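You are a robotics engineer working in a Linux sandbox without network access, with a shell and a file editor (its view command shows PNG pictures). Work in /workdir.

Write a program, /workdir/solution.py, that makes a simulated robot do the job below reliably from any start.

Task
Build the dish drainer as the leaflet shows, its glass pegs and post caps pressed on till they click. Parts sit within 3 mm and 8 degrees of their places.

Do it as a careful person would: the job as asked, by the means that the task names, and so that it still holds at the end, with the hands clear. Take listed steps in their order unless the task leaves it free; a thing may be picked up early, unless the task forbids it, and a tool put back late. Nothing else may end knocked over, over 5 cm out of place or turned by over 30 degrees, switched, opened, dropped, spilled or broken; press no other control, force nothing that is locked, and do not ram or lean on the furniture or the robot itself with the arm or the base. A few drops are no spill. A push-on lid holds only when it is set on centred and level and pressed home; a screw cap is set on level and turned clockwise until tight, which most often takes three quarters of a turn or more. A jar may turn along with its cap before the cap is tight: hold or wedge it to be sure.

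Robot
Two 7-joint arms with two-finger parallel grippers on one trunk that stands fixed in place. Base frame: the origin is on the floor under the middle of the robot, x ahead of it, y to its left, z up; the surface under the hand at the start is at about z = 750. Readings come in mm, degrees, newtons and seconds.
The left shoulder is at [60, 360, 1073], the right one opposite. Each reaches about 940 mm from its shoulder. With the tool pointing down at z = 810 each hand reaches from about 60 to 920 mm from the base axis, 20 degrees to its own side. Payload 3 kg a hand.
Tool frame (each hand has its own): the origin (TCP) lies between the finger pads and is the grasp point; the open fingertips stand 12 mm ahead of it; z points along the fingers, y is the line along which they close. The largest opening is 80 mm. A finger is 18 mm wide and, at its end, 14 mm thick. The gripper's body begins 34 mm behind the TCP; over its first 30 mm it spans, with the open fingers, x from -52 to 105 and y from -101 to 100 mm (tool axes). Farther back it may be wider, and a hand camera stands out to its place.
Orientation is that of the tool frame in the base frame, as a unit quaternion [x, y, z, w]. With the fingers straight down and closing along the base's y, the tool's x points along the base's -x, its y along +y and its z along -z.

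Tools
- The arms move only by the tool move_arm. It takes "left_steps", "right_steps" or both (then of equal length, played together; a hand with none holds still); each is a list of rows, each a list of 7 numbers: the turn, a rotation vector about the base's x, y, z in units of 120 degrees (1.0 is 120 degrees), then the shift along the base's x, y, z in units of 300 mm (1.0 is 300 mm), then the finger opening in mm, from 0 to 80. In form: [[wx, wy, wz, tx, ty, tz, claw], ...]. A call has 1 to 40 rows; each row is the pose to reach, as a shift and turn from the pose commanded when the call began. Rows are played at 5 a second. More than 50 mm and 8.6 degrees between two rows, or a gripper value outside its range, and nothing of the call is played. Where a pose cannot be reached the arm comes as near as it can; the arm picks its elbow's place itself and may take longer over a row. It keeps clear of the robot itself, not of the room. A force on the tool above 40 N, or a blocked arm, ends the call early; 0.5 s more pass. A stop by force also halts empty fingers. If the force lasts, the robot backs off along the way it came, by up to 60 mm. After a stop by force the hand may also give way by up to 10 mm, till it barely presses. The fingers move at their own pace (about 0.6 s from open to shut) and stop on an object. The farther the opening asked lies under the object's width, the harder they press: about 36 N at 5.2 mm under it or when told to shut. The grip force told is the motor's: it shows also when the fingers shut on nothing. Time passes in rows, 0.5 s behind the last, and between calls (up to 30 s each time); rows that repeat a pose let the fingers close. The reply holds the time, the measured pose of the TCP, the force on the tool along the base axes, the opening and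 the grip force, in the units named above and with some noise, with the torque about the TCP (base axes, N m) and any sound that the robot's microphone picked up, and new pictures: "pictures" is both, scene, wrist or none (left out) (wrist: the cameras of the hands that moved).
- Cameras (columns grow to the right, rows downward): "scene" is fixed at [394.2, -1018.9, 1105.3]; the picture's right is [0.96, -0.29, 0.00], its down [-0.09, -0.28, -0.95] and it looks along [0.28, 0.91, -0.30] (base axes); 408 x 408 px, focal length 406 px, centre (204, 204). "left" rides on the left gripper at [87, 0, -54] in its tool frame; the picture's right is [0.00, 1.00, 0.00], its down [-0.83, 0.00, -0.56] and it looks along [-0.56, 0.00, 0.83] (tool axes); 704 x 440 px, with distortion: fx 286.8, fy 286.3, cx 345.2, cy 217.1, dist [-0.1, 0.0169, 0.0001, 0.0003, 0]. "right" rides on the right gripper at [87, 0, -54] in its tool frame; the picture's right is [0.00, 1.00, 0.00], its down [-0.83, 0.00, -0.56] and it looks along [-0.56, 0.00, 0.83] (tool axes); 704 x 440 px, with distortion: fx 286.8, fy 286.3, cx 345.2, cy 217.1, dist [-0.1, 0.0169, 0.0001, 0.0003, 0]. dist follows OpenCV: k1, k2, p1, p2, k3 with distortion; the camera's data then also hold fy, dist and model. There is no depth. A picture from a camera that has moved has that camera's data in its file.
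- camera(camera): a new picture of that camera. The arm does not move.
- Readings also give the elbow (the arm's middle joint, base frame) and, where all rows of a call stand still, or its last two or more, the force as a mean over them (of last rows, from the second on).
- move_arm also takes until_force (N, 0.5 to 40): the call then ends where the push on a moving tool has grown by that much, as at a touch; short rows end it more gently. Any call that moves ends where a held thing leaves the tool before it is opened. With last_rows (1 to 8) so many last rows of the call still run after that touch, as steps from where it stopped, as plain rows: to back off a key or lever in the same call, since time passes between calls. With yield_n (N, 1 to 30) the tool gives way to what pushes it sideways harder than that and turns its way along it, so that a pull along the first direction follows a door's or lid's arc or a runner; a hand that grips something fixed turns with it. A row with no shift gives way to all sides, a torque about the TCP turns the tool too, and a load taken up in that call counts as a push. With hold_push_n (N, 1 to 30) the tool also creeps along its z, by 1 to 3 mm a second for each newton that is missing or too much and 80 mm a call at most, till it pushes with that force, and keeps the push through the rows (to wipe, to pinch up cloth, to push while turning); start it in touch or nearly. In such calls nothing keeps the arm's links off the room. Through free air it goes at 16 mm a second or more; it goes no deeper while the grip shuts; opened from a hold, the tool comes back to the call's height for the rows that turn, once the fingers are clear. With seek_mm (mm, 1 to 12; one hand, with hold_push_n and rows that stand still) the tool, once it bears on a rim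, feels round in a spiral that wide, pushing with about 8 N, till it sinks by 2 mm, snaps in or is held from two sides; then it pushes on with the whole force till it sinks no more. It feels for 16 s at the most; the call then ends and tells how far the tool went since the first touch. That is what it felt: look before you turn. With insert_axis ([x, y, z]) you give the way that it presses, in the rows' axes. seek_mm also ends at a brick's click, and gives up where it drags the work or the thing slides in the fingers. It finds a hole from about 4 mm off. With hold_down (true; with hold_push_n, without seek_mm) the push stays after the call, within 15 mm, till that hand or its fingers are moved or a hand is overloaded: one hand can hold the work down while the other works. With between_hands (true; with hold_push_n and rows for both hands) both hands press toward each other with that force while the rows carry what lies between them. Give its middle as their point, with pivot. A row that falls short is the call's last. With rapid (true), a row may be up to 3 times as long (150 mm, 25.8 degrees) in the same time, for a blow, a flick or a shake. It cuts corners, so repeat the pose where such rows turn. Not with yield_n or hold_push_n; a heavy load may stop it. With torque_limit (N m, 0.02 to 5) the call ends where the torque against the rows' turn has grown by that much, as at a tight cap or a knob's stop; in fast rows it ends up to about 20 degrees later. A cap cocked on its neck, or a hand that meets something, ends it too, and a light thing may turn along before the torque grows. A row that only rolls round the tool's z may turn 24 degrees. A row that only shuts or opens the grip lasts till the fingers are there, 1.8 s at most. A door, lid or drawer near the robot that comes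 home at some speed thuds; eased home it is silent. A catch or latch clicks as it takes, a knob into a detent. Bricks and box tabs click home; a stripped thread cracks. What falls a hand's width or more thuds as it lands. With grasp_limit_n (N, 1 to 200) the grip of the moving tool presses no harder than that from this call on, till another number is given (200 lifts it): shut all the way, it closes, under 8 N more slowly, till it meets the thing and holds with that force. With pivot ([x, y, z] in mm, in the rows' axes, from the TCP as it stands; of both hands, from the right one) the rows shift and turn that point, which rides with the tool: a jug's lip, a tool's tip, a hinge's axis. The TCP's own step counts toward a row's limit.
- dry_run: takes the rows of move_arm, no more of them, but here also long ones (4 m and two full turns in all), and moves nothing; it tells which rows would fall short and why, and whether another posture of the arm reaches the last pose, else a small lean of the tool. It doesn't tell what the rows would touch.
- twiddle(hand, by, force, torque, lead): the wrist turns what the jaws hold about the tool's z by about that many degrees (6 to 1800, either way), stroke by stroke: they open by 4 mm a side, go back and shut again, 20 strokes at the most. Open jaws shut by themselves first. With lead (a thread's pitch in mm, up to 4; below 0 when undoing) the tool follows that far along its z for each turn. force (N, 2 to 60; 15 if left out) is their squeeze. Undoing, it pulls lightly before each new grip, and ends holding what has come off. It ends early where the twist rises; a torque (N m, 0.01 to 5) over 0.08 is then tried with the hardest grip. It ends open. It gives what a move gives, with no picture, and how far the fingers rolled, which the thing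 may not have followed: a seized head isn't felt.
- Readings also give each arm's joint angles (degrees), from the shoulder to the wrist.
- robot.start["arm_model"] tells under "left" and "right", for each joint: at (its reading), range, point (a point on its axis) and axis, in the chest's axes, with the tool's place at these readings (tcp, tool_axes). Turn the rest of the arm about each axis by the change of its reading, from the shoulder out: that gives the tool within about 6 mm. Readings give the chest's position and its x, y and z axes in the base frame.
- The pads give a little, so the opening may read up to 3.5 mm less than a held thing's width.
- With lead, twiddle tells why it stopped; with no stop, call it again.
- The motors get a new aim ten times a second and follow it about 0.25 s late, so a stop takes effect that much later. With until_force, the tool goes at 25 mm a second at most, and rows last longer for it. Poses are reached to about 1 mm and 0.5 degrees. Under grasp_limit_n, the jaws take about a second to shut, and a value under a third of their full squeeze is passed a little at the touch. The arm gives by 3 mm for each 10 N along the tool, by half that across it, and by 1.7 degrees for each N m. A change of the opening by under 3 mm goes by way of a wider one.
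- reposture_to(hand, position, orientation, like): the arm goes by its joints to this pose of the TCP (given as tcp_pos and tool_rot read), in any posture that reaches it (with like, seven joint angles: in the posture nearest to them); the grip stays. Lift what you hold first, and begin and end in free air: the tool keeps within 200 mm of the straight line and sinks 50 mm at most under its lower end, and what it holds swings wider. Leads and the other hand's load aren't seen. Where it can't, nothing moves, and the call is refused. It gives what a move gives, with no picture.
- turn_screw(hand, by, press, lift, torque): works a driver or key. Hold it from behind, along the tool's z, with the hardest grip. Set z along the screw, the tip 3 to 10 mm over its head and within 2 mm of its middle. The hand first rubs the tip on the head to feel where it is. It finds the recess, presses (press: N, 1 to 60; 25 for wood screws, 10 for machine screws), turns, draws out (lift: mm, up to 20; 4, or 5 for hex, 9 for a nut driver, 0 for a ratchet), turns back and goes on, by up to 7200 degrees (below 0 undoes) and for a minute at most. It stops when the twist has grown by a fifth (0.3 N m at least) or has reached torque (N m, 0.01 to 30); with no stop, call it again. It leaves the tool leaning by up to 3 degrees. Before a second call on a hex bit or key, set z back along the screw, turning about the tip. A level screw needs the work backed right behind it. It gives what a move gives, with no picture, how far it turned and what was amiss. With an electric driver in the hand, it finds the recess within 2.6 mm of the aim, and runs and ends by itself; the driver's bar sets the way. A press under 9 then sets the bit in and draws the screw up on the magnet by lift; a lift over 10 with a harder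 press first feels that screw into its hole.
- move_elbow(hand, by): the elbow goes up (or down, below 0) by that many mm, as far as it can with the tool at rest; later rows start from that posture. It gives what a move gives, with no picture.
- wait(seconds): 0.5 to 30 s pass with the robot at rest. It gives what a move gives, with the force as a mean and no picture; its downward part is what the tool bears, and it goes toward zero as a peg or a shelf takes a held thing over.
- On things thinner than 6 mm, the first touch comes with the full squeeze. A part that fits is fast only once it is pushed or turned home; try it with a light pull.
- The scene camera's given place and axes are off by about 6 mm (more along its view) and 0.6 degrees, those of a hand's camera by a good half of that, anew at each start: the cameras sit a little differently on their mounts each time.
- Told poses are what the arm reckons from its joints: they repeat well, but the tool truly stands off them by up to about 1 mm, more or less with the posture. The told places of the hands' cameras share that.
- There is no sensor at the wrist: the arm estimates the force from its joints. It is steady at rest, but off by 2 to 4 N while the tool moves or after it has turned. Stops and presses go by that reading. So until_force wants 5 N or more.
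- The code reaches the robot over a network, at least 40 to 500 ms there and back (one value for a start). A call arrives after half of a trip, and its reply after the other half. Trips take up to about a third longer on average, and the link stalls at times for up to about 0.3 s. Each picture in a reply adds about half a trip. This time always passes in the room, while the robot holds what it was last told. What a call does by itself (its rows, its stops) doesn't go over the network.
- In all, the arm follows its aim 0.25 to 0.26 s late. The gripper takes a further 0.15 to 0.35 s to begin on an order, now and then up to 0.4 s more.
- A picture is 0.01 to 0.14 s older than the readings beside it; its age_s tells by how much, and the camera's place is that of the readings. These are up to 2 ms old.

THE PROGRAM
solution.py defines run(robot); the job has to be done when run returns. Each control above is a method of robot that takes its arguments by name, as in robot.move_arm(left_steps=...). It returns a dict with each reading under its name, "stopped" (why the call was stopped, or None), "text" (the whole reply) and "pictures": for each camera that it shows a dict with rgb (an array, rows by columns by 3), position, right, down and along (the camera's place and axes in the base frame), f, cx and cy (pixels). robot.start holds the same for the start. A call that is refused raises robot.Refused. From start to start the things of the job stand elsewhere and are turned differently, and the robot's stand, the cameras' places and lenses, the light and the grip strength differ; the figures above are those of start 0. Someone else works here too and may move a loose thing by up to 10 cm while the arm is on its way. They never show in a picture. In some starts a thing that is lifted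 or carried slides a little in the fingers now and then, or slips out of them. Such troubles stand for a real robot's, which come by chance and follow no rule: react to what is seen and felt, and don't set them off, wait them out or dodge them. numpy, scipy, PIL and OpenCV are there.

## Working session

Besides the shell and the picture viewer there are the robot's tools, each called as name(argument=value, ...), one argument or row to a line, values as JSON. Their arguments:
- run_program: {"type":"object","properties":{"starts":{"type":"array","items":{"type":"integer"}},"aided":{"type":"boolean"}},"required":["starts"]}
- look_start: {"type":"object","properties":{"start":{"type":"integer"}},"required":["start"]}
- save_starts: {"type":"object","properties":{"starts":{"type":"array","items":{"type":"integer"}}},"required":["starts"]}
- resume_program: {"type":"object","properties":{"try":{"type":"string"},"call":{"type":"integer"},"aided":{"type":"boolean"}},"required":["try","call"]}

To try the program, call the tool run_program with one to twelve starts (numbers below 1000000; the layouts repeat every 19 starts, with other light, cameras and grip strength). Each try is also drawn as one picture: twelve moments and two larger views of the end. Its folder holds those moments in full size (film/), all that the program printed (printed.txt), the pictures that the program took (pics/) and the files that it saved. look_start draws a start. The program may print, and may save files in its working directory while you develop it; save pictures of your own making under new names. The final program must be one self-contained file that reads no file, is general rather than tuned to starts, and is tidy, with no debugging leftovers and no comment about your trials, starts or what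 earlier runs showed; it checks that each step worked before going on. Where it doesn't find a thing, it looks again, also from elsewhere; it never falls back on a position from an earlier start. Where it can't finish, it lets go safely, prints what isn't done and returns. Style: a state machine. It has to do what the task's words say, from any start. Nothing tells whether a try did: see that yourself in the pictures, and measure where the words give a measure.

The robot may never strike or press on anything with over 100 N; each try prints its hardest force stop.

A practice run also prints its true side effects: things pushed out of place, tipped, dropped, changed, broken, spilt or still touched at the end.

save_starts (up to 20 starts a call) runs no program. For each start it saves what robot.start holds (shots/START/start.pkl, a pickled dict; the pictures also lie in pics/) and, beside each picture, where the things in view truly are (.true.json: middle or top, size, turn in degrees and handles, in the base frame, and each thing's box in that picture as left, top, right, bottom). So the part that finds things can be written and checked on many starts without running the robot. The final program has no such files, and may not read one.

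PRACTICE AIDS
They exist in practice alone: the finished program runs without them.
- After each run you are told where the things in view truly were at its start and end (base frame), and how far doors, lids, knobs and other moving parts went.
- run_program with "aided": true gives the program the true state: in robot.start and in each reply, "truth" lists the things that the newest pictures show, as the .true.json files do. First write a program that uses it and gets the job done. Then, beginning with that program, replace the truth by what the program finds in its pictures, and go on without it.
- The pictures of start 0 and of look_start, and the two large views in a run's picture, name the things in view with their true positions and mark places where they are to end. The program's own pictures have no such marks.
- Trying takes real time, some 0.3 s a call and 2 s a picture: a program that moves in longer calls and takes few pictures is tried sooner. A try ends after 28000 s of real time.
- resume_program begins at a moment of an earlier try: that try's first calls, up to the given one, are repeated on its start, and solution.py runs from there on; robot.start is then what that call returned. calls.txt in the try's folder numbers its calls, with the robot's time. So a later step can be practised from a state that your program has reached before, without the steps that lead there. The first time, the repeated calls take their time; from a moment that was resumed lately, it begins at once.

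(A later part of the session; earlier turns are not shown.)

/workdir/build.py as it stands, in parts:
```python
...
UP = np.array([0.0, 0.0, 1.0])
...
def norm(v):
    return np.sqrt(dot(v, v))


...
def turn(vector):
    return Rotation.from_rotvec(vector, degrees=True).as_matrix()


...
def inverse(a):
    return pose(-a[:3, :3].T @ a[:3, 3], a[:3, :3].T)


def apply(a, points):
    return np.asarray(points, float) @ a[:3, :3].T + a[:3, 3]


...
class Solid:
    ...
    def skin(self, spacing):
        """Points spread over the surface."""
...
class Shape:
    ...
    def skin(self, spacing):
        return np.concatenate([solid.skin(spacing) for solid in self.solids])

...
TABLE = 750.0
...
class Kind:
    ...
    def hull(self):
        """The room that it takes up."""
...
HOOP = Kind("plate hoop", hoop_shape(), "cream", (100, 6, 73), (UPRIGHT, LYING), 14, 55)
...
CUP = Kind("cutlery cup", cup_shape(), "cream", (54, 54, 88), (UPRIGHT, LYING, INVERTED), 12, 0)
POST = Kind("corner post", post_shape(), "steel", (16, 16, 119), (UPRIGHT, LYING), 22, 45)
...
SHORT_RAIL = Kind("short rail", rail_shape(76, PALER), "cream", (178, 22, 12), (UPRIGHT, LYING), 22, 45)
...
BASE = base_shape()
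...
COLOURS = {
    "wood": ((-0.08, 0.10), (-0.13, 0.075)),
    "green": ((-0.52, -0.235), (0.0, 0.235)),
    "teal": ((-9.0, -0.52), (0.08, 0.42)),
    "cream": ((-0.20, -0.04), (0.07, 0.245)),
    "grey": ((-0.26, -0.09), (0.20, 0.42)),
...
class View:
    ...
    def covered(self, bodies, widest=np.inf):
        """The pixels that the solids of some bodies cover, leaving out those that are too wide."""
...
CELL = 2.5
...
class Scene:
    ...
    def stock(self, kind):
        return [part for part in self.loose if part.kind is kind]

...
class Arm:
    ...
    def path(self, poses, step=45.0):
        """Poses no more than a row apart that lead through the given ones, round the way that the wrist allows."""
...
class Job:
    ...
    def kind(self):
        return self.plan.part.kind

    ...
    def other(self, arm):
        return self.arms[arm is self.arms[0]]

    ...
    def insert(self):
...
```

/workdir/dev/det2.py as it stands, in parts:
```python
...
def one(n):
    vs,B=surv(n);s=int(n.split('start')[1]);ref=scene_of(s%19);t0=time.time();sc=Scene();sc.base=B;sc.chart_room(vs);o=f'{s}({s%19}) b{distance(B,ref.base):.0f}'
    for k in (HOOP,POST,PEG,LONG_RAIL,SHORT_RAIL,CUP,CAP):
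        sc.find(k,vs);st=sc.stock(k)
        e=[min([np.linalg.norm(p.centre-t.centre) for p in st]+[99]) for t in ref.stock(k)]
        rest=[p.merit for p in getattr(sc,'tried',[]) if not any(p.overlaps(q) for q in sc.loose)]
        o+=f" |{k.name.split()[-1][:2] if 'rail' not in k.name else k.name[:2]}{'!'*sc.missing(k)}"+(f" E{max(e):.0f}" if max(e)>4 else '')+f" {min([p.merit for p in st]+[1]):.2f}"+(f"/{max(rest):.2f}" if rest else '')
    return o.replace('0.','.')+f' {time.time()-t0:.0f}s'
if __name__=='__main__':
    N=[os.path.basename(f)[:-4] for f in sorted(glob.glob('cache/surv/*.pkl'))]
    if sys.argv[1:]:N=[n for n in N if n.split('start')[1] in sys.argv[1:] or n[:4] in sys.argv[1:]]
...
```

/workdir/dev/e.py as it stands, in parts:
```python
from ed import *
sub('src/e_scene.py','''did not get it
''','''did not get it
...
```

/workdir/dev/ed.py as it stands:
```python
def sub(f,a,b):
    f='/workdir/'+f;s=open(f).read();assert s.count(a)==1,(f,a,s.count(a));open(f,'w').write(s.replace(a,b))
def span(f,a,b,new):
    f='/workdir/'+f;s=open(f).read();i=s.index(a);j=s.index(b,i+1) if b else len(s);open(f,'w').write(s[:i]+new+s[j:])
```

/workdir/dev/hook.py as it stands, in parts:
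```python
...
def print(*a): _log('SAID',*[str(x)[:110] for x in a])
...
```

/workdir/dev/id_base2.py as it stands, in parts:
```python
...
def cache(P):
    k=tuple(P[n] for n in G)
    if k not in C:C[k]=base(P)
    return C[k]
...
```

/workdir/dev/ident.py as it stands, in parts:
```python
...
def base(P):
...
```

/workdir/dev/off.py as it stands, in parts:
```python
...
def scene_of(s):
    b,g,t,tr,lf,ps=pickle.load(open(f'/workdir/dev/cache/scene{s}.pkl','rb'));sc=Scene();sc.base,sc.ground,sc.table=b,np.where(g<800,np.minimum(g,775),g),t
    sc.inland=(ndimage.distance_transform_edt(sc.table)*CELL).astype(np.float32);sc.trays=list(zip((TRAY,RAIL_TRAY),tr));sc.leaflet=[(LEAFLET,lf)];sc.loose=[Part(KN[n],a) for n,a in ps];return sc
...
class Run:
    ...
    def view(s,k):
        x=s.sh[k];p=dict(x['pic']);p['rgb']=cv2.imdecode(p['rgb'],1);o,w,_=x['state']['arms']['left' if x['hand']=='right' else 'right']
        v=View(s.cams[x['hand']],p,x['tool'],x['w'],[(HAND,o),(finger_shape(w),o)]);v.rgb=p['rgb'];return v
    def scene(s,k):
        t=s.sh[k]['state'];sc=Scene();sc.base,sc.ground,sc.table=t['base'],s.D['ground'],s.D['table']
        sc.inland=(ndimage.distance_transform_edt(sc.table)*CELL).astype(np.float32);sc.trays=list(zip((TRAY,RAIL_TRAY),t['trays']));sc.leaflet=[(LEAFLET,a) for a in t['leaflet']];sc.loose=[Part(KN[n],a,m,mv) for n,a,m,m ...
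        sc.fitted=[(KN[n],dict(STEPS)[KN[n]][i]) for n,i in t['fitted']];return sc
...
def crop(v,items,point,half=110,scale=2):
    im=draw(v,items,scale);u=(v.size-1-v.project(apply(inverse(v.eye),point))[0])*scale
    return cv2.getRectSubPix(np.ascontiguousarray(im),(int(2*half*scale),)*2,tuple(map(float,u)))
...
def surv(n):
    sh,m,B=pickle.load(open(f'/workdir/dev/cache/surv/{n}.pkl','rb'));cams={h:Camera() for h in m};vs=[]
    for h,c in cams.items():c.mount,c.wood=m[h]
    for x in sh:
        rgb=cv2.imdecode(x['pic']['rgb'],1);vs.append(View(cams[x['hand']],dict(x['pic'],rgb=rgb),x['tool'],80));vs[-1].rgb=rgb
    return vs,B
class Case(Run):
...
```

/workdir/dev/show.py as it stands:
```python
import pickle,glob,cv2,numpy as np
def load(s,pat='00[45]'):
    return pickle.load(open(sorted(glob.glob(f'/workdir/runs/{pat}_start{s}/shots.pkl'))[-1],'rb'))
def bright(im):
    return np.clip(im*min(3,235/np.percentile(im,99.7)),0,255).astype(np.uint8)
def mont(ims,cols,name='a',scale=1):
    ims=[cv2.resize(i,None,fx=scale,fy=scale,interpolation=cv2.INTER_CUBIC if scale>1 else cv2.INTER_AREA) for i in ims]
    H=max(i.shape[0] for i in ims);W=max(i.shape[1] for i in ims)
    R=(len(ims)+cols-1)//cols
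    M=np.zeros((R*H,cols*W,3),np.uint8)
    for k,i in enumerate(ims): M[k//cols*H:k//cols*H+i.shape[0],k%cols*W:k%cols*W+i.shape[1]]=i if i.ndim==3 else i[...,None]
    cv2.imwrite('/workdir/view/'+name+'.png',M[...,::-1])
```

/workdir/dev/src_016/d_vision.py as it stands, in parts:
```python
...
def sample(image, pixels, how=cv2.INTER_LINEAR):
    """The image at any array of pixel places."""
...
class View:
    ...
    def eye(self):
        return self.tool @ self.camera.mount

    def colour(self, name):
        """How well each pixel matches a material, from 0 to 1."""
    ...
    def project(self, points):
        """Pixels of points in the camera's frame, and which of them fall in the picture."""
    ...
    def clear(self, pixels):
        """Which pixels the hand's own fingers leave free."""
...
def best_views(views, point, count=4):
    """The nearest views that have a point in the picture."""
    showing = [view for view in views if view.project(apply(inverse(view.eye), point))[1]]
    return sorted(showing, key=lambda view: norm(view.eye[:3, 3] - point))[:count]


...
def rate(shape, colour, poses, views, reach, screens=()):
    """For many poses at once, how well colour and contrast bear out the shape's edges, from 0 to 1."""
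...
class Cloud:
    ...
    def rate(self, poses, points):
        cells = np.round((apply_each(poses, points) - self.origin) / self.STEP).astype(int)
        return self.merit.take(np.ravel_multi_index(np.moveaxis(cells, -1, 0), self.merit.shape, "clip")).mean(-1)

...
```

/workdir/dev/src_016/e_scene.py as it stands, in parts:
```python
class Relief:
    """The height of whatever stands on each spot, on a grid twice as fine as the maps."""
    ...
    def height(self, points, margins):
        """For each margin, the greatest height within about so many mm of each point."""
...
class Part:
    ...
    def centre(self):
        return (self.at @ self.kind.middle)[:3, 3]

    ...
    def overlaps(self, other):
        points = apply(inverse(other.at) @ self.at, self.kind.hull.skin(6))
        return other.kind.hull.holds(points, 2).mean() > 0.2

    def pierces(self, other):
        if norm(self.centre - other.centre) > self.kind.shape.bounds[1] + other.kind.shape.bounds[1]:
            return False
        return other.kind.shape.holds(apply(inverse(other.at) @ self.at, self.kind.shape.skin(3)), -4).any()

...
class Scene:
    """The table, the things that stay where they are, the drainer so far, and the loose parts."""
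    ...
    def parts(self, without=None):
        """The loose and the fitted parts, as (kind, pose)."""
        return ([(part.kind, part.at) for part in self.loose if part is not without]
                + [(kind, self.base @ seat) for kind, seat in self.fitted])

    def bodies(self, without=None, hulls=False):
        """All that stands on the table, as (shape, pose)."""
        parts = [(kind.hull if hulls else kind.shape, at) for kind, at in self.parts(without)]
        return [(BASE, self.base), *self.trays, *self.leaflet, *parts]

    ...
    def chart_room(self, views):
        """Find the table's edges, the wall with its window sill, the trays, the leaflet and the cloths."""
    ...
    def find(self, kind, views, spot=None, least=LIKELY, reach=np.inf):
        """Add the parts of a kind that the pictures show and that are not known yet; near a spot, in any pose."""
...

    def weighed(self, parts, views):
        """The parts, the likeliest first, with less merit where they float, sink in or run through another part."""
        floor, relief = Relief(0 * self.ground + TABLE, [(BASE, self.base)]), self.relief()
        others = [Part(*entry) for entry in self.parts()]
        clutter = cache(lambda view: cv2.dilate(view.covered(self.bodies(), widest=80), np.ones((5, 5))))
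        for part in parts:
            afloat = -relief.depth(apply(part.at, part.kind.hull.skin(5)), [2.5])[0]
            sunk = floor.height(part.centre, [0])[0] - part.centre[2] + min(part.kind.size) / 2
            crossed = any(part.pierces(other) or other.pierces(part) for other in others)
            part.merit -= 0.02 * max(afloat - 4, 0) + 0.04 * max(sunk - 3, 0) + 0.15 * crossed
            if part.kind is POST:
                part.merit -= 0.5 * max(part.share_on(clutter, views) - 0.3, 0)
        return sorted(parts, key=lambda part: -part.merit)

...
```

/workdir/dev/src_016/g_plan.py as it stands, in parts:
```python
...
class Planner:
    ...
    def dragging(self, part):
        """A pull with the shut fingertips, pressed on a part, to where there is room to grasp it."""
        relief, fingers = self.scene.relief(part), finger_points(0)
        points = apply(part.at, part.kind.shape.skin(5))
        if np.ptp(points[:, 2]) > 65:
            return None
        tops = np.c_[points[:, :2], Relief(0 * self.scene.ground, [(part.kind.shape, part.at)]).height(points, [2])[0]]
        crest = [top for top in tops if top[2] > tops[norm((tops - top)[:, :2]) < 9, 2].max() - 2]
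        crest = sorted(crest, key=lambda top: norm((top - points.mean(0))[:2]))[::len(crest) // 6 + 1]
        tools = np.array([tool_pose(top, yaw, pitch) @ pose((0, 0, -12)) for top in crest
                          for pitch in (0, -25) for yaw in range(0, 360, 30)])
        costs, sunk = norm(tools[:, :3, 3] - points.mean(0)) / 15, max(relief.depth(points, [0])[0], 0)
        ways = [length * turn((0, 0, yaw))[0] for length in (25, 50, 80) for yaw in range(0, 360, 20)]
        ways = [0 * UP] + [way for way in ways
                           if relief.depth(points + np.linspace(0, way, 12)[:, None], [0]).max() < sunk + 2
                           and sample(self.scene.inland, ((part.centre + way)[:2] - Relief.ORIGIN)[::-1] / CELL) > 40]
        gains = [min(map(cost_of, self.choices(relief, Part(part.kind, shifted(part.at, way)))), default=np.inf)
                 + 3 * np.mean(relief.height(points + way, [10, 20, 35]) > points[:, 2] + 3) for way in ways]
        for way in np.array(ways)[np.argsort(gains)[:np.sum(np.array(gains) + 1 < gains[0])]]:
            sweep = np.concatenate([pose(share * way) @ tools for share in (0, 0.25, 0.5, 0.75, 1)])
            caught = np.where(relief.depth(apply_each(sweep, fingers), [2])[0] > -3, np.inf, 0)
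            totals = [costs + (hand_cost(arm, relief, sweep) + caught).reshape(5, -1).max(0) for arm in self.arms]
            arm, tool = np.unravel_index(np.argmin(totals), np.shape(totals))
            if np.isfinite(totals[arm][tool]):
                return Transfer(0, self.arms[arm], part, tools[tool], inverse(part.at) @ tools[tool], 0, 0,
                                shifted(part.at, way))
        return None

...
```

View /workdir/view/a.png

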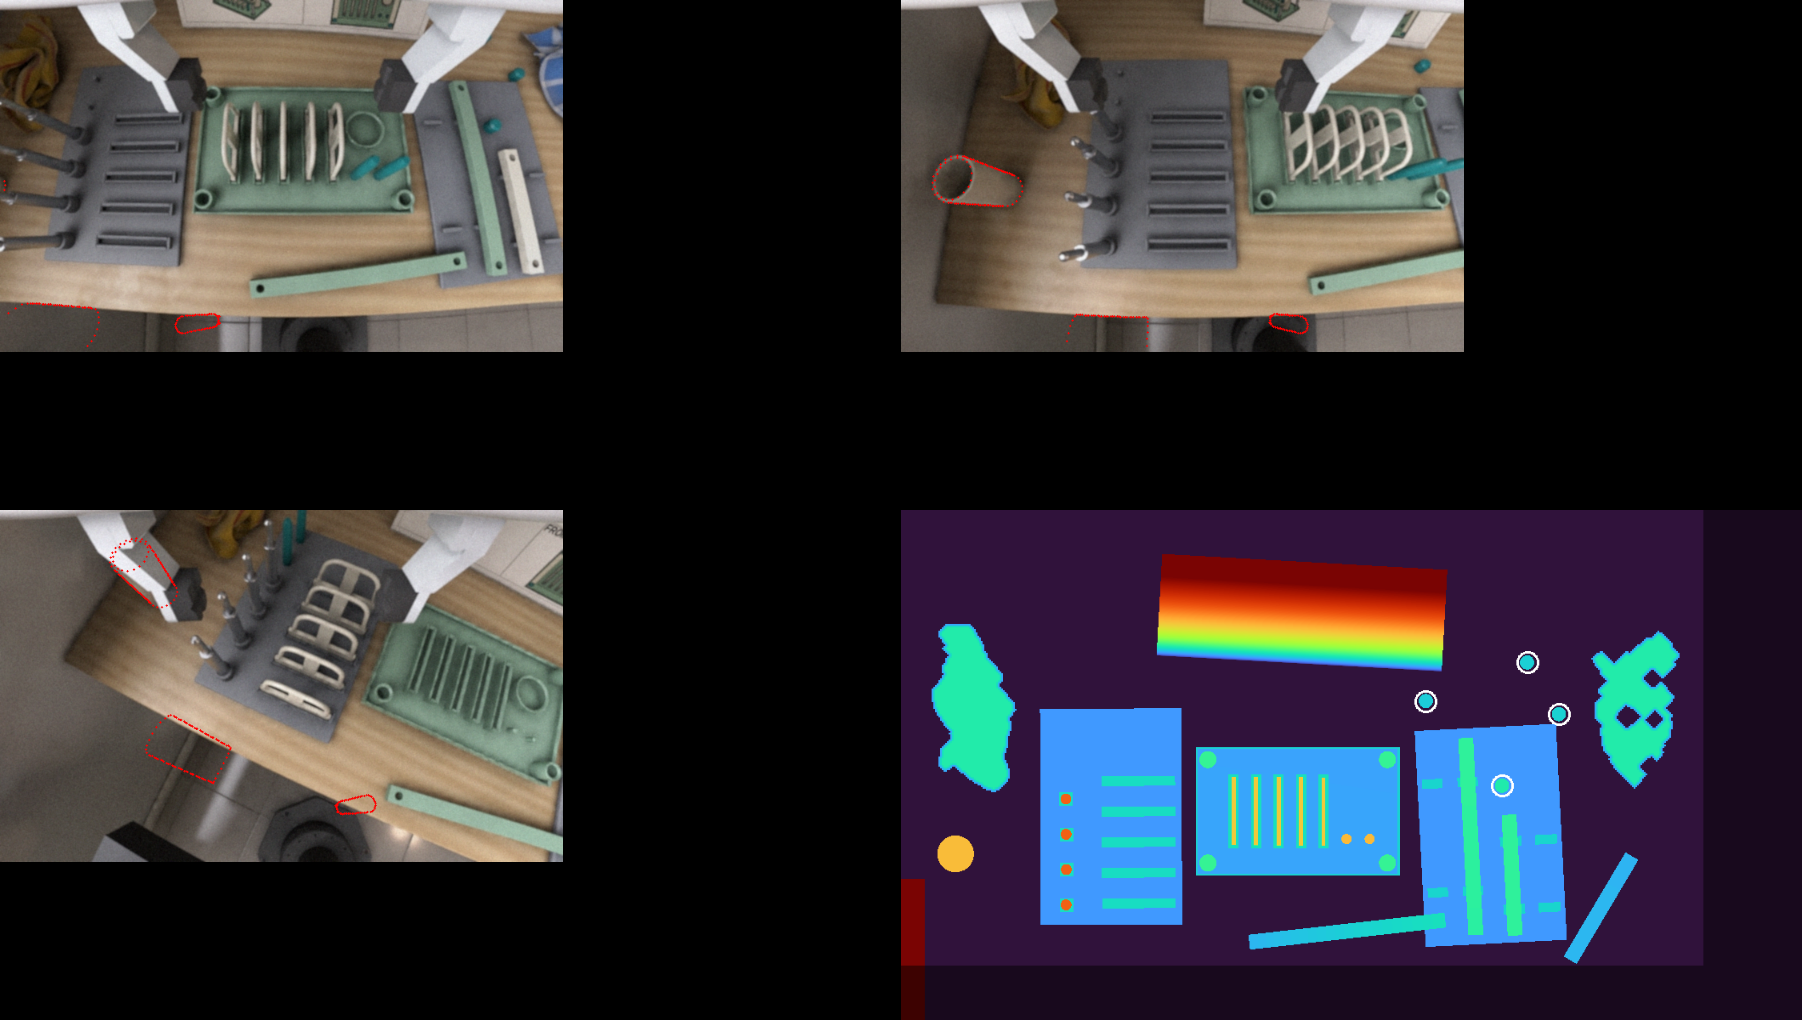

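```bash
cd /workdir; sed -n '1,175p' src/d_vision.py; grep -n "^def \|^class " src/d_vision.py
```

```text
# ---------------------------------------------------------------- pictures

# Bounds of log(red / green) and log(blue / green), counted from the table's wood.
COLOURS = {
    "wood": ((-0.08, 0.10), (-0.13, 0.075)),
    "green": ((-0.52, -0.235), (0.0, 0.235)),
    "teal": ((-9.0, -0.52), (0.08, 0.42)),
    "cream": ((-0.20, -0.04), (0.07, 0.245)),
    "grey": ((-0.26, -0.09), (0.20, 0.42)),
    "steel": ((-0.45, 0.05), (0.0, 0.45)),
    "blue": ((-2.0, -0.1), (0.46, 3.0)),
    "yellow": ((-0.1, 3.0), (-3.0, -0.2)),
}
VIEW_ERROR = (0.35, 0.35, 0.3, 0.04, 0.04, 0.04)
ARM_ERROR = (1.5, 1.5, 1.5, 0.2, 0.2, 0.2)
FIXED = (0, 0, 0, 0, 0, 0)
IN_HAND = 125                   # what is nearer to a camera than this lies between its fingers


def sample(image, pixels, how=cv2.INTER_LINEAR):
    """The image at any array of pixel places."""
    count = pixels.size // 2
    grid = np.zeros((count // 1024 + 1, 1024, 2), np.float32)
    grid.reshape(-1, 2)[:count] = pixels.reshape(-1, 2)
    values = cv2.remap(image, grid, None, how, borderMode=cv2.BORDER_REPLICATE)
    return values.reshape(-1, *image.shape[2:])[:count].reshape(pixels.shape[:-1] + image.shape[2:])


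class Camera:
    """What is known of one hand's camera: its place on the tool and how it renders the table's wood."""
    NOMINAL = pose((86.7, 0, -53.6), turn((0, -34.2, 0)) @ turn((0, 0, 90)))

    def __init__(self):
        self.mount = self.NOMINAL
        self.wood = np.zeros(2)


class View:
    """One picture of a hand camera, with the pose of the tool that took it and the bodies of the other hand."""

    def __init__(self, camera, picture, tool, opening, screens=()):
        self.camera, self.tool, self.screens = camera, tool, screens
        self.gripper = finger_shape(opening)
        self.gripper.solids.append(HAND.solids[0])
        self.focal = np.array([picture["f"], picture.get("fy", picture["f"])])
        self.centre = np.array([picture["cx"], picture["cy"]]) - 0.5
        self.distortion = picture.get("dist", np.zeros(5))
        rgb = np.asarray(picture["rgb"], np.float32)
        self.size = np.array(rgb.shape[1::-1])
        self.tone = np.log(cv2.GaussianBlur(rgb, (0, 0), 0.6) / np.float32(np.percentile(rgb, 90) + 1) + 0.3)
        smooth = np.log(cv2.GaussianBlur(rgb, (0, 0), 1.1) + 4)
        self.chroma, self.light = smooth[..., ::2] - smooth[..., 1:2], smooth[..., 1].copy()
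        self._colours, self._clear = {}, None

    @property
    def eye(self):
        return self.tool @ self.camera.mount

    def colour(self, name):
        """How well each pixel matches a material, from 0 to 1."""
        if name == "shine":
            return self.shine
        if name not in self._colours:
            low, high = np.array(COLOURS[name]).T + self.camera.wood
            inside = np.minimum(self.chroma - low, high - self.chroma).min(-1)
            self._colours[name] = np.clip(0.5 + inside / 0.05, 0, 1).astype(np.float32)
        return self._colours[name]

    @cached_property
    def shine(self):
        """Steel that mirrors the ceiling: grey, and narrower or brighter than a tray."""
        grey = self.colour("grey")
        wide = cv2.morphologyEx(cv2.medianBlur((255 * grey).astype(np.uint8), 9), cv2.MORPH_OPEN, np.ones((31, 31)))
        gleam = self.light - cv2.medianBlur((40 * self.light).astype(np.uint8), 55) / np.float32(40)
        return grey * np.maximum(cv2.dilate(wide, np.ones((5, 5))) < 100, np.clip(5 * gleam - 0.7, 0, 1))

    def project(self, points):
        """Pixels of points in the camera's frame, and which of them fall in the picture."""
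        depth = np.maximum(points[..., 2], 1)
        x, y = points[..., 0] / depth, points[..., 1] / depth
        k1, k2, p1, p2, k3 = self.distortion
        r = np.minimum(x * x + y * y, 4)
        scale = 1 + r * (k1 + r * (k2 + r * k3))
        u = (x * (scale + 2 * p1 * y + 2 * p2 * x) + p2 * r) * self.focal[0] + self.centre[0]
        v = (y * (scale + 2 * p1 * y + 2 * p2 * x) + p1 * r) * self.focal[1] + self.centre[1]
        inside = (u > 5) & (v > 5) & (u < self.size[0] - 6) & (v < self.size[1] - 6)
        return np.stack([u, v], -1), inside & (depth > 20) & (r < 4)

    def clear(self, pixels):
        """Which pixels the hand's own fingers leave free."""
        if self._clear is None:
            grid = np.mgrid[:self.size[1]:4, :self.size[0]:4][::-1].transpose(1, 2, 0)
            rays = cv2.undistortPoints(((grid - self.centre) / self.focal).reshape(-1, 1, 2), np.eye(3),
                                       np.array(self.distortion))[:, 0]
            far = apply(self.camera.mount, 400 * np.c_[rays, np.ones(len(rays))])
            hidden = self.gripper.hides(far, self.camera.mount[:3, 3], 1.0)
            self._clear = 1 - hidden.reshape(grid.shape[:2]).astype(np.float32)
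        return sample(self._clear, pixels / 4) > 0.9

    def covered(self, bodies, widest=np.inf):
        """The pixels that the solids of some bodies cover, leaving out those that are too wide."""
        mask = np.zeros(self.light.shape, np.float32)
        for shape, at in bodies:
            for solid in shape.solids:
                corners, inside = self.project(apply(inverse(self.eye) @ at, solid.skin(20)))
                if inside.any() and 2 * min(solid.half[:2]) < widest:
                    cv2.fillConvexPoly(mask, cv2.convexHull(corners.round().astype(np.int32)), 1)
            rods = shape.edges[shape.edges[:, 15] > 0]
            points = apply(inverse(self.eye) @ at, rods[:, :3])
            for pixel, inside, radius in zip(*self.project(points), self.focal[0] * rods[:, 15] / norm(points)):
                if inside:
                    cv2.circle(mask, pixel.round().astype(int).tolist(), int(radius + 2), 1, -1)
        return mask

    def sees(self, points, screens):
        return unscreened(self.eye[:3, 3], points, [*screens, *self.screens])

    def edges(self, at, points, tangents):
        """Pixels, outward normals and visibility of edge samples of a body posed in the camera's frame."""
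        pixels, inside = self.project(apply_each(at, points))
        along = unit(self.project(apply_each(at, points + 0.5 * tangents))[0] - pixels)
        return pixels, along[..., ::-1] * [-1, 1], inside

    def find_edges(self, pixels, normals, cues, reach):
        """For each sample the way along its normal to the likeliest edge, and that edge's strength."""
        steps = np.arange(-reach - 1, reach + 1.01, 0.5)
        line = pixels[:, None] + steps[:, None] * normals[:, None]
        aside = 1.2 * (normals[:, ::-1] * [-1, 1])[:, None]
        profile = sum(sample(self.tone, line + k * aside, cv2.INTER_CUBIC) for k in (-1, 0, 1)) / 3
        slope = contrast(profile[:, :-2] - profile[:, 2:], cues[:, None])
        before, here, after, steps = slope[:, :-2], slope[:, 1:-1], slope[:, 2:], steps[2:-2]
        merit = ((here >= before) & (here > after) & (here > 0.02)) * np.sqrt(here)
        merit = merit * np.exp(-0.5 * (steps / (0.6 * reach)) ** 2)
        best = np.arange(len(pixels)), merit.argmax(1)
        bend = np.minimum(before[best] - 2 * here[best] + after[best], -1e-6)
        way = steps[best[1]] + np.clip(0.25 * (before[best] - after[best]) / bend, -0.5, 0.5)
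        return way, here[best] * (merit[best] > 0)


def contrast(difference, cues):
    signed = np.maximum(dot(difference, cues), 0)
    return np.where(cues.any(-1), signed, norm(difference))


def unscreened(eye, points, screens):
    """Which points no body, given as (shape, pose), hides from an eye."""
    free, rays = np.ones(len(points), bool), unit(points - eye)
    for shape, at in screens:
        centre, radius = shape.bounds
        near = free & (norm(np.cross(rays, apply(at, centre) - eye)) < radius)
        if near.any():
            back = inverse(at)
            free[near] = ~shape.hides(apply(back, points[near] - 3 * rays[near]), apply(back, eye), 1.0)
    return free


def best_views(views, point, count=4):
    """The nearest views that have a point in the picture."""
    showing = [view for view in views if view.project(apply(inverse(view.eye), point))[1]]
    return sorted(showing, key=lambda view: norm(view.eye[:3, 3] - point))[:count]


# ---------------------------------------------------------------- fitting shapes to pictures

class Estimate:
    """A pose with its expected errors (mm and degrees, in its own axes); a zero holds that freedom fixed."""

    def __init__(self, at, spread=FIXED, pivot=np.eye(4)):
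        self.prior, self.back = at @ pivot, inverse(pivot)
        self.spread = np.array(spread, float)
        self.free = np.flatnonzero(self.spread)
        self.change, self.at = np.zeros(6), at

    def set(self, change):
        self.change, self.at = change, nudged(self.prior, change) @ self.back
20:def sample(image, pixels, how=cv2.INTER_LINEAR):
29:class Camera:
38:class View:
140:def contrast(difference, cues):
145:def unscreened(eye, points, screens):
157:def best_views(views, point, count=4):
165:class Estimate:
178:class Sighting:
219:def adjust(sightings, reaches=(6, 5, 4, 3, 2, 2, 2)):
235:def agreement(sightings):
240:def fit(shape, at, spread, views, screens=(), pivot=np.eye(4), reaches=(6, 5, 4, 3, 2, 2, 2)):
247:def fit_closely(shape, at, spread, views, screens, pivot):
256:def rate(shape, colour, poses, views, reach, screens=()):
279:def search(shape, colour, at, spread, views, screens=(), pivot=np.eye(4)):
290:def calibrate_on_fingers(camera, views):
305:def calibrate_on_base(base, views):
318:def finger_sightings(views, mount):
329:def colour_map(views, colour, height, screens=()):
342:def patches(chart, length, width, count, yaws):
365:class Cloud:
405:def footprint(shape, at, margin):
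```

```bash
cd /workdir; sed -n '256,288p;329,363p' src/d_vision.py; cd dev; cat mksurv.py | head -20; python mksurv.py 016 >/dev/null 2>&1; ls cache/surv | wc -l; cat > t1.py <<'E'
from off import *
R=Run('016_start119');cup=R.scene(80).stock(CUP)[0]
for k in list(range(16))+list(range(52,56)):
    v=R.view(k)
    if not best_views([v],cup.centre):continue
    px=v.project(apply(inverse(v.eye),cup.centre+np.outer(np.linspace(-35,15,6),UP)))[0]
    print(k,v.eye[:3,3].round(),v.clear(px).mean().round(1),(sample(v.chroma,px)-v.camera.wood).mean(0),sample(v.light,px).mean().round(1),rate(CUP.shape,'cream',[cup.at],[v],2),rate(CUP.shape,None,[cup.at],[v],2))
E
python t1.py
```

```text
def rate(shape, colour, poses, views, reach, screens=()):
    """For many poses at once, how well colour and contrast bear out the shape's edges, from 0 to 1."""
    poses = np.asarray(poses)
    total, count = np.zeros(len(poses)), np.zeros(len(poses))
    for view in views:
        at = inverse(view.eye) @ poses
        if not view.project(apply(at[0], shape.edges[:, :3]))[1].any():
            continue
        eyes = -np.einsum("nji,nj->ni", at[:, :3, :3], at[:, :3, 3])
        points, tangents, facing = shape.outline(eyes[:, None])
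        pixels, normals, seen = view.edges(at, points, tangents)
        seen &= facing & view.sees(apply(poses[0], points[0]), screens)
        inner, outer = pixels - reach * normals, pixels + reach * normals
        step = sample(view.tone, inner) - sample(view.tone, outer)
        merit = np.tanh(contrast(step, shape.edges[:, 12:15]) / 0.2)
        if colour:
            seen &= view.clear(pixels) | (norm(points - eyes[:, None]) < IN_HAND)
            merit = np.maximum(merit, np.tanh(norm(step) / 0.2) * (1 - sample(view.colour(colour), outer)))
            merit *= np.maximum(sample(view.colour(colour), inner), shape.edges[:, 13] < 0)
        total, count = total + np.sum(merit * seen, 1), count + seen.sum(1)
    return total / (np.maximum(count, 0.8 * count[0]) + 0.1 * len(shape.edges))


def search(shape, colour, at, spread, views, screens=(), pivot=np.eye(4)):
    """The best rated pose round about a rough one, by ever narrower draws."""
    random, spread = np.random.default_rng(0), np.array(spread, float)
    for scale, reach in ((1, 4), (0.7, 4), (0.45, 3), (0.25, 2.5), (0.12, 2)):
        draws = random.normal(size=(25 * np.count_nonzero(spread), 6)) * spread * scale
        draws[0] = 0
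        poses = at @ pivot @ nudges(draws) @ inverse(pivot)
        at = poses[rate(shape.sketch, colour, poses, views, reach, screens).argmax()]
    return at

def colour_map(views, colour, height, screens=()):
    """How well each spot of a level plane shows a material, over the views that see it (NaN: none does)."""
    points = np.dstack([MAP_X, MAP_Y, 0 * MAP_X + height])
    total, weight = 0, 0
    for view in views:
        local = apply(inverse(view.eye), points)
        pixels, seen = view.project(local)
        seen[seen] = view.sees(points[seen], screens)
        trust = (seen & view.clear(pixels)) * (300 / norm(local)) ** 4
        total, weight = total + trust * sample(view.colour(colour), pixels), weight + trust
    return np.where(weight > 0.02, total / (weight + 1e-9), np.nan).astype(np.float32)


def patches(chart, length, width, count, yaws):
    """The best places (x, y, yaw) for a rectangle that the map fills and whose surroundings it leaves empty."""
    chart, border = np.nan_to_num(chart), 10
    reach = np.ceil((np.hypot(length, width) / 2 + border) / CELL) * CELL
    x, y = np.mgrid[-reach:reach + 1:CELL, -reach:reach + 1:CELL]
    best, best_yaw = np.full(chart.shape, -1, np.float32), np.zeros(chart.shape)
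    for yaw in yaws:
        cos, sin = np.cos(np.radians(yaw)), np.sin(np.radians(yaw))
        out = np.maximum(np.abs(x * cos + y * sin) - length / 2, np.abs(y * cos - x * sin) - width / 2)
        inside, around = out <= 0, (out > 2) & (out < border)
        merit = cv2.filter2D(chart, -1, inside / inside.sum() - 0.7 * around / around.sum(),
                             borderType=cv2.BORDER_CONSTANT)
        best_yaw[merit > best] = yaw
        best = np.maximum(best, merit)
    found = []
    while len(found) < count and best.max() > 0.15:
        cell = np.unravel_index(best.argmax(), best.shape)
        found.append((MAP_X[cell], MAP_Y[cell], best_yaw[cell]))
        local = apply(inverse(flat(*found[-1][:2], 0, found[-1][2])), np.dstack([MAP_X, MAP_Y, 0 * MAP_X]))
        best[(np.abs(local[..., 0]) < 0.6 * length + 5) & (np.abs(local[..., 1]) < 0.6 * width + 5)] = -1
    return found

from off import *
from multiprocessing import Pool
os.makedirs('cache/surv',exist_ok=True)
def one(d):
    n=os.path.basename(d);f=f'cache/surv/{n}.pkl'
    if os.path.exists(f):return
    if n=='015_start109':sh=pickle.load(open('cache/s109.pkl','rb'))
    else:
        try:sh=Run(n).sh[:8]
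        except Exception as e:print(n,e);return
    sh=[{k:x[k] for k in('pic','hand','tool','w')} for x in sh];cams={h:Camera() for h in('left','right')}
    vs=[View(cams[x['hand']],dict(x['pic'],rgb=cv2.imdecode(x['pic']['rgb'],1)),x['tool'],80) for x in sh]
    for h,c in cams.items():calibrate_on_fingers(c,[v for v in vs if v.camera is c])
    sc=Scene();sc.find_base(vs);B=calibrate_on_base(sc.base,vs)
    pickle.dump((sh,{h:(c.mount,c.wood) for h,c in cams.items()},B),open(f,'wb'))
if __name__=='__main__':
    Pool(2).map(one,[d for d in sorted(glob.glob('../runs/*')) if int(os.path.basename(d)[:3])>=14 or d.endswith(('013_start1','013_start12','013_start5','013_start6','013_start8'))])
37
2 [ 660.  332. 1071.] 1.0 [-0.05  0.07] 4.5 [0.17] [0.71]
3 [ 471.  333. 1071.] 1.0 [-0.02  0.06] 4.5 [0.53] [0.82]
11 [ 399.  323. 1071.] 0.0 [-0.18  0.27] 5.4 [0.35] [0.42]
54 [ 660.  333. 1071.] 1.0 [-0.04  0.06] 4.5 [0.16] [0.69]
55 [ 471.  332. 1071.] 1.0 [-0.04  0.07] 4.7 [0.56] [0.81]
```

```bash
cd /workdir; python - <<'E'
import sys;sys.path.insert(0,'dev')
from ed import *
span('src/e_scene.py','    def weighed(self','            if part.kind is POST:','''    def inland_at(self, points):
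        return sample(self.inland, (points[..., :2] - Relief.ORIGIN)[..., ::-1] / CELL)

    def weighed(self, parts, views):
        """The parts, the likeliest first, with less merit where they float, would fall, sink in or cross another."""
        floor, relief = Relief(0 * self.ground + TABLE, [(BASE, self.base)]), self.relief()
        others = [Part(*entry) for entry in self.parts()]
        compass = np.transpose([turn((0, 0, yaw))[0] for yaw in range(0, 360, 10)])
        clutter = cache(lambda view: cv2.dilate(view.covered(self.bodies(), widest=80), np.ones((5, 5))))
        for part in parts:
            points = apply(part.at, part.kind.hull.skin(5))
            gaps = points[:, 2] - relief.height(points, [2.5, 5]) + 100 * (self.inland_at(points) == 0)
            afloat = gaps[0].min()
            overhang = -((points[gaps[1] < max(afloat, 0) + 6] - part.centre) @ compass).max(0).min()
            sunk = floor.height(part.centre, [0])[0] - part.centre[2] + min(part.kind.size) / 2
            crossed = any(part.pierces(other) or other.pierces(part) for other in others)
            part.merit -= 0.02 * max(afloat - 4, 0) + 0.04 * max(sunk - 3, 0) + np.clip(overhang / 100, 0, 0.15)
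            part.merit -= 0.15 * crossed + 0.3 * (self.inland_at(part.centre) == 0)
''')
sub('src/g_plan.py',"and sample(self.scene.inland, ((part.centre + way)[:2] - Relief.ORIGIN)[::-1] / CELL) > 40]","and self.scene.inland_at(part.centre + way) > 40]")
E
cd dev; cat > det3.py <<'E'
from off import *
from multiprocessing import Pool
V=[((-0.20,-0.04),(0.07,0.245)),((-0.20,-0.015),(0.045,0.245))]
def one(n):
    s=int(n.split('start')[1]);ref=scene_of(s%19);o=f'{s}({s%19})';base=None
    for c in V:
        COLOURS['cream']=c;vs,B=surv(n)
        if base is None:base=Scene();base.base=B;base.chart_room(vs)
        sc=copy.copy(base);sc.loose=[];o+=' |'
        for k in (HOOP,POST,SHORT_RAIL,CUP):
            sc.find(k,vs);st=sc.stock(k)
            if k is POST:continue
            e=[min([np.linalg.norm(p.centre-t.centre) for p in st]+[99]) for t in ref.stock(k)]
            rest=[p.merit for p in getattr(sc,'tried',[]) if not any(p.overlaps(q) for q in sc.loose)]
            o+=(f" E{max(e):.0f}" if max(e)>4 else '')+f" {100*min([p.merit for p in st]+[1]):.0f}"+(f"/{100*max(rest):.0f}" if rest else '')
    return o
if __name__=='__main__':
    N=[os.path.basename(f)[:-4] for f in sorted(glob.glob('cache/surv/*.pkl'))]
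    for o in Pool(2).imap(one,N):print(o,flush=True)
E
OMP_NUM_THREADS=1 timeout 570 python det3.py
```

```text
1(1) | 76 91/12 90/4 | 76 91/12 93/35
12(12) | 73 83/2 74/66 | 73 83/35 83/72
5(5) | 62 85/6 81/51 | 62 85/41 88
6(6) | 76 92/14 82/1 | 76 92/42 87/5
8(8) | 71 77/-0 60/51 | 72 82/47 81/52
0(0) | 72 91/6 91/18 | 72 91/9 91/18
10(10) | 71 90/-11 83/43 | 71 90/1 86/27
11(11) | 75 92/-11 E5 76/49 | 75 93/46 84/49
13(13) | 69 89/-2 90/50 | 70 89/-8 90/25
15(15) | 71 90/11 84/75 | 71 90/43 83/46
18(18) | 77 74/-13 82/47 | 77 74/-10 84/38
2(2) | 70 85/-66 81/54 | 70 86/-1 88/53
3(3) | 70 94/17 86/45 | 70 94/-9 93/44
4(4) | 59 89/-2 73/23 | 59 89/14 76/-10
7(7) | 68 90/14 94/13 | 68 90/40 95/13
100(5) | 56 88/-187 83/11 | 56 88/5 86/10
101(6) | 76 86/-165 81/30 | 77 86/11 84/20
102(7) | 68 91/44 94/59 | 68 91/42 94/54
103(8) | 76 85/14 87/47 | 76 86/-7 88
104(9) | 62 91/39 94/53 | 63 91/40 95/-8
105(10) | 73 91/20 93/39 | 73 91/43 94/61
106(11) | 74 85/7 84/31 | 74 85/-7 86/6
107(12) | 70 87/16 90/26 | 70 87/55 92/18
108(13) | 72 89/61 71/26 | 72 90/32 74/48
109(14) | 73 83/12 78/46 | 74 83/6 85/44
110(15) | 71 89/15 E5 87/14 | 71 89/49 E6 93/61
111(16) | 77 91/-179 93/60 | 77 92/13 93/46
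112(17) | 64 90/29 91/27 | 64 89/39 93/35
113(18) | 77 91/12 75/51 | 77 91/-24 80/-5
114(0) | 77 90/43 93/64 | 77 90/49 92/66
115(1) | 76 87/45 93/34 | 76 87/44 95/-40
116(2) | 69 83/8 85/14 | 69 83/14 92/44
117(3) | 72 92/36 90/13 | 72 92/35 93/-61
118(4) | 62 85/12 90/49 | 62 85/27 92/49
119(5) | 54 89/-180 E99 56/48 | 54 89/9 79/57
120(6) | 74 89/29 75/3 | 74 89/42 79/14
121(7) | 75 91/12 89/48 | 75 90/42 92/52
```

```bash
cd /workdir; sed -i 's/"cream": ((-0.20, -0.04), (0.07, 0.245))/"cream": ((-0.20, -0.02), (0.05, 0.245))/' src/d_vision.py; cd dev; cat cases.py mkcases.py; OMP_NUM_THREADS=1 timeout 570 python cases.py | cut -c1-120
```

```text
from off import *
from multiprocessing import Pool
def desc(t): return 'NONE' if not t else f"{t.arm.side[0]}{t.cost:.0f}w{t.width}/{t.opening:.0f} {lean(t.grasp):.0f}>{lean(t.goal@t.grip):.0f} "+('seat' if t.seat is not None else 'drag' if not t.width else ('T' if t.topples else '')+'LU'[int(Part(t.part.kind,t.goal).tilt<20)])
def one(n):
    C=Case(n);t0=time.time();L=list(C.sc.loose);f=f'cache/found_{n}.pkl'
    if 'plan' in sys.argv:
        at=pickle.load(open(f,'rb'))
        if at is None:return n+' unfound'
        p=Part(C.kind,at);C.sc.loose=[q for q in L if q.kind is not C.kind or 1]+[p];P=Planner(C.sc,arms());st=C.sc.stock;C.sc.stock=lambda k:[p] if k is C.kind else st(k)
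        t=P.next_transfer(C.kind,C.sc.open_seats(C.kind));return f'{n[1:]} {C.kind.name[-4:]} t{p.tilt:.0f} {"" if not t or t.part is p else "UNFIT "}{desc(t)} {time.time()-t0:.0f}s'
    C.sc.find(C.kind,C.vs,C.spot,.57,260);new=[p for p in C.sc.loose if p not in L]
    p=new[0] if new else None;e=norm(p.centre-C.true.centre) if p and C.true else 99;pickle.dump(p and p.at,open(f,'wb'))
    ph=max([q for q in C.sc.tried if not C.true or norm(q.centre-C.true.centre)>30 and not any(q.overlaps(Part(*x)) for x in C.sc.parts())],key=lambda q:q.merit,default=None)
    if e<4 and p.merit>.7 and p.merit>(ph.merit if ph else 0)+.2:return ''
    return f'{n[1:]} {C.kind.name[-4:]} '+(f'{p.merit:.2f}/{ph.merit if ph else 0:.2f} e{e:.0f}' if e<4 else f'BAD {ps(p)} true {ps(C.true)} ph {ps(ph)}')+f' {time.time()-t0:.0f}s'
if __name__=='__main__':
    A=[a for a in sys.argv[1:] if a!='plan']
    N=[os.path.basename(f)[:-4] for f in sorted(glob.glob('cache/cases/*')) if not A or any(a in f or a in pickle.load(open(f,'rb'))['kind'] for a in A)]
    print(len(N),' | '.join(filter(None,Pool(2).map(one,N,1))).replace('0.','.'))
# labelled look-round cases -> cache/cases/*.pkl
from off import *
os.makedirs('cache/cases',exist_ok=True)
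for d in sorted(glob.glob(f'../runs/{sys.argv[1]}_*')):
    n=os.path.basename(d)
    try:R=Run(n)
    except Exception as e:continue
    tags=[x['tag'] for x in R.sh];last=None
    for k in range(1,len(tags)):
        if tags[k]=='look_round' and tags[k-1]!='look_round':
            e=k
            while e<len(tags) and tags[e]=='look_round':e+=1
            st=R.sh[k]['state'];kind=KN[st.get('sought') or R.plan(k)['kind']];sc=R.scene(k);vs=[R.view(i) for i in range(k,e)]
            if len(vs)<2:continue
            sc.track_base(vs);spot=st.get('spot')
            if spot is None:spot=np.r_[np.mean([v.eye[:2,3] for v in vs],0)+(45,0),800]
            cands=[]
            for i in range(e,len(tags)):
                p=R.plan(i)
                if p and tags[i] in('grasp',) and p['kind']==kind.name and not any(Part(kind,p['at']).overlaps(q) for q in sc.loose):
                    cands.append(Part(kind,p['at']).fitted(vs,(3,3,3,3,3,3),sc.bodies()))
                    if len(cands)>3 or tags[min(i+1,len(tags)-1)] in('align','set_down'):break
            t=max(cands,key=lambda p:p.merit,default=None)
            first=tags[k-1]!='inspect' or tags[k-3:k].count('grasp')
            if not first:continue
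            print(n[4:].replace('start',''),k,kind.name[-4:],len(vs),spot[:2].round(),t and (t.centre.round().astype(int).tolist(),round(t.tilt),round(float(t.merit),2)),end=' | ')
            pickle.dump(dict(D=dict(R.D,shots=R.sh[k:e]+R.sh[-1:]),kind=kind.name,spot=spot,true=t and t.at),open(f'cache/cases/{n[:3]}_{n[9:]}_{k}.pkl','wb'))
39 15_102_91 post .67/.40 e1 10s | 15_104_100 post .65/.46 e0 8s | 15_106_415 post .70/.35 e1 9s | 15_107_59  peg BAD [6
```

```bash
cd /workdir/dev; OMP_NUM_THREADS=1 python mkcases.py 016; echo; OMP_NUM_THREADS=1 timeout 570 python cases.py
```

```text
113 93 rail 4 [ 595. -273.] ([614, -314, 761], 3, 0.94) | 114 93 rail 4 [ 569. -520.] ([524, -569, 757], 1, 0.89) | 115 130  cap 4 [ 815. -122.] ([639, -179, 767], 90, 0.0) | 115 149  cap 4 [ 576. -218.] ([582, -218, 766], 2, 0.84) | 117 66 post 4 [543. 166.] ([493, 91, 757], 90, 0.82) | 117 106 rail 4 [776. 208.] ([782, 296, 764], 1, 0.94) | 119 88 post 4 [493. 267.] ([466, 273, 773], 76, 0.69) | 119 123 post 4 [468. 261.] ([416, 303, 769], 106, 0.76) | 121 102 rail 4 [ 535. -335.] ([514, -436, 757], 1, 0.91) | 
48 15_102_91 post .67/.40 e1 10s | 15_104_100 post .65/.46 e0 7s | 15_106_415 post .70/.35 e1 9s | 15_107_59  peg BAD [685,292,774] t104 .76 true [686,287,769] t106 .00 ph [590,59,788] t147 .39 5s | 15_110_149  cap .60/.29 e1 6s | 16_115_130  cap BAD None true [639,-179,767] t90 .00 ph [904,-34,812] t109 .36 3s | 16_119_88 post BAD None true [466,273,773] t76 .00 ph [441,298,777] t144 .43 8s
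```

```bash
cd /workdir; sed -n '/^class Cloud/,/^def footprint/p' src/d_vision.py; cd dev; sed -n '/^class Case/,$p' off.py; cat > t1.py <<'E'
from off import *
C=Case('016_119_88');ims=[]
for v in C.vs:
    ims.append(crop(v,[],C.true.centre,90,1.5))
for v in C.vs:
    r=v.rgb;v.rgb=np.dstack([v.colour('shine')*255]*3).astype(np.uint8);ims.append(crop(v,[(POST.shape,C.true.at)],C.true.centre,90,1.5))
mont(ims,4)
E
python t1.py
```

```text
class Cloud:
    """How well each point in the space round a spot shows a material that no known body accounts for."""
    STEP = 4.0

    def __init__(self, views, colour, spot, known, floor):
        self.origin = np.array([spot[0] - 180, spot[1] - 180, TABLE - self.STEP])
        points = self.origin + self.STEP * np.moveaxis(np.mgrid[:91, :91, :40], 0, -1)
        total, count = 0, 0
        for view in views:
            match = np.where(view.covered(known), np.float32(0.4), view.colour(colour))
            pixels, seen = view.project(apply(inverse(view.eye), points))
            seen &= view.clear(pixels)
            total, count = total + seen * sample(cv2.dilate(match, np.ones((3, 3))), pixels), count + seen
        merit = (total / np.maximum(count, 3)) ** 2 - (points[..., 2] < floor.height(points, [0])[0] - self.STEP)
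        self.merit = np.pad(merit[1:-1, 1:-1, 1:-1], 1, constant_values=-1)

    def rate(self, poses, points):
        cells = np.round((apply_each(poses, points) - self.origin) / self.STEP).astype(int)
        return self.merit.take(np.ravel_multi_index(np.moveaxis(cells, -1, 0), self.merit.shape, "clip")).mean(-1)

    def poses(self, shape, count):
        """Unlike poses, turned any way, in which a shape lies best within the cloud."""
        random, points = np.random.default_rng(0), shape.skin(8)
        points = points[random.permutation(len(points))[:60]]
        odds = np.maximum(self.merit.ravel(), 1e-3) ** 4
        cells = np.transpose(np.unravel_index(random.choice(odds.size, 60000, p=odds / odds.sum()), self.merit.shape))
        poses = nudges(np.c_[self.origin + self.STEP * cells, turn_of(Rotation.random(len(cells), 0).as_matrix())])
        poses[:, :3, 3] = apply_each(poses, -random.choice(points, (len(poses), 1)))[:, 0]
        poses = poses[np.argsort(-self.rate(poses, points[:30]))[:150]]
        for scale in (1, 0.7, 0.5, 0.35, 0.25):
            steps = nudges(np.vstack([np.zeros(6), random.normal(size=(60, 6)) * (5, 5, 5, 10, 10, 10) * scale]))
            tries = poses[:, None] @ (pose(points.mean(0)) @ steps @ pose(-points.mean(0)))
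            poses = tries[np.arange(len(poses)), self.rate(tries, points).argmax(1)]
        poses, found = poses[np.argsort(-self.rate(poses, points))], []
        while len(poses) and len(found) < count:
            found.append(poses[0])
            poses = poses[norm(apply_each(poses - poses[0], points)).mean(1) > 0.3 * shape.bounds[1]]
        return found


def footprint(shape, at, margin):
class Case(Run):
    def __init__(s,name):
        s.f=f'/workdir/dev/cache/cases/{name}.pkl';s.c=c=pickle.load(open(s.f,'rb'));s.D=c['D'];s.sh=s.D['shots'];s.cams={h:Camera() for h in ('left','right')}
        for h,cam in s.cams.items(): cam.mount,cam.wood=s.sh[-1]['state']['cams'][h]
        s.kind,s.spot=KN[c['kind']],c['spot'];s.true=None if c['true'] is None else Part(s.kind,c['true']);s.sc=s.scene(0);s.vs=[s.view(i) for i in range(len(s.sh)-1)];s.sc.track_base(s.vs)
    def label(s,at): s.c['true']=at;pickle.dump(s.c,open(s.f,'wb'))
def ps(p): return p and f'{p.centre.round().astype(int).tolist()} t{p.tilt:.0f} {p.merit:.2f}'.replace(', ',',')
```

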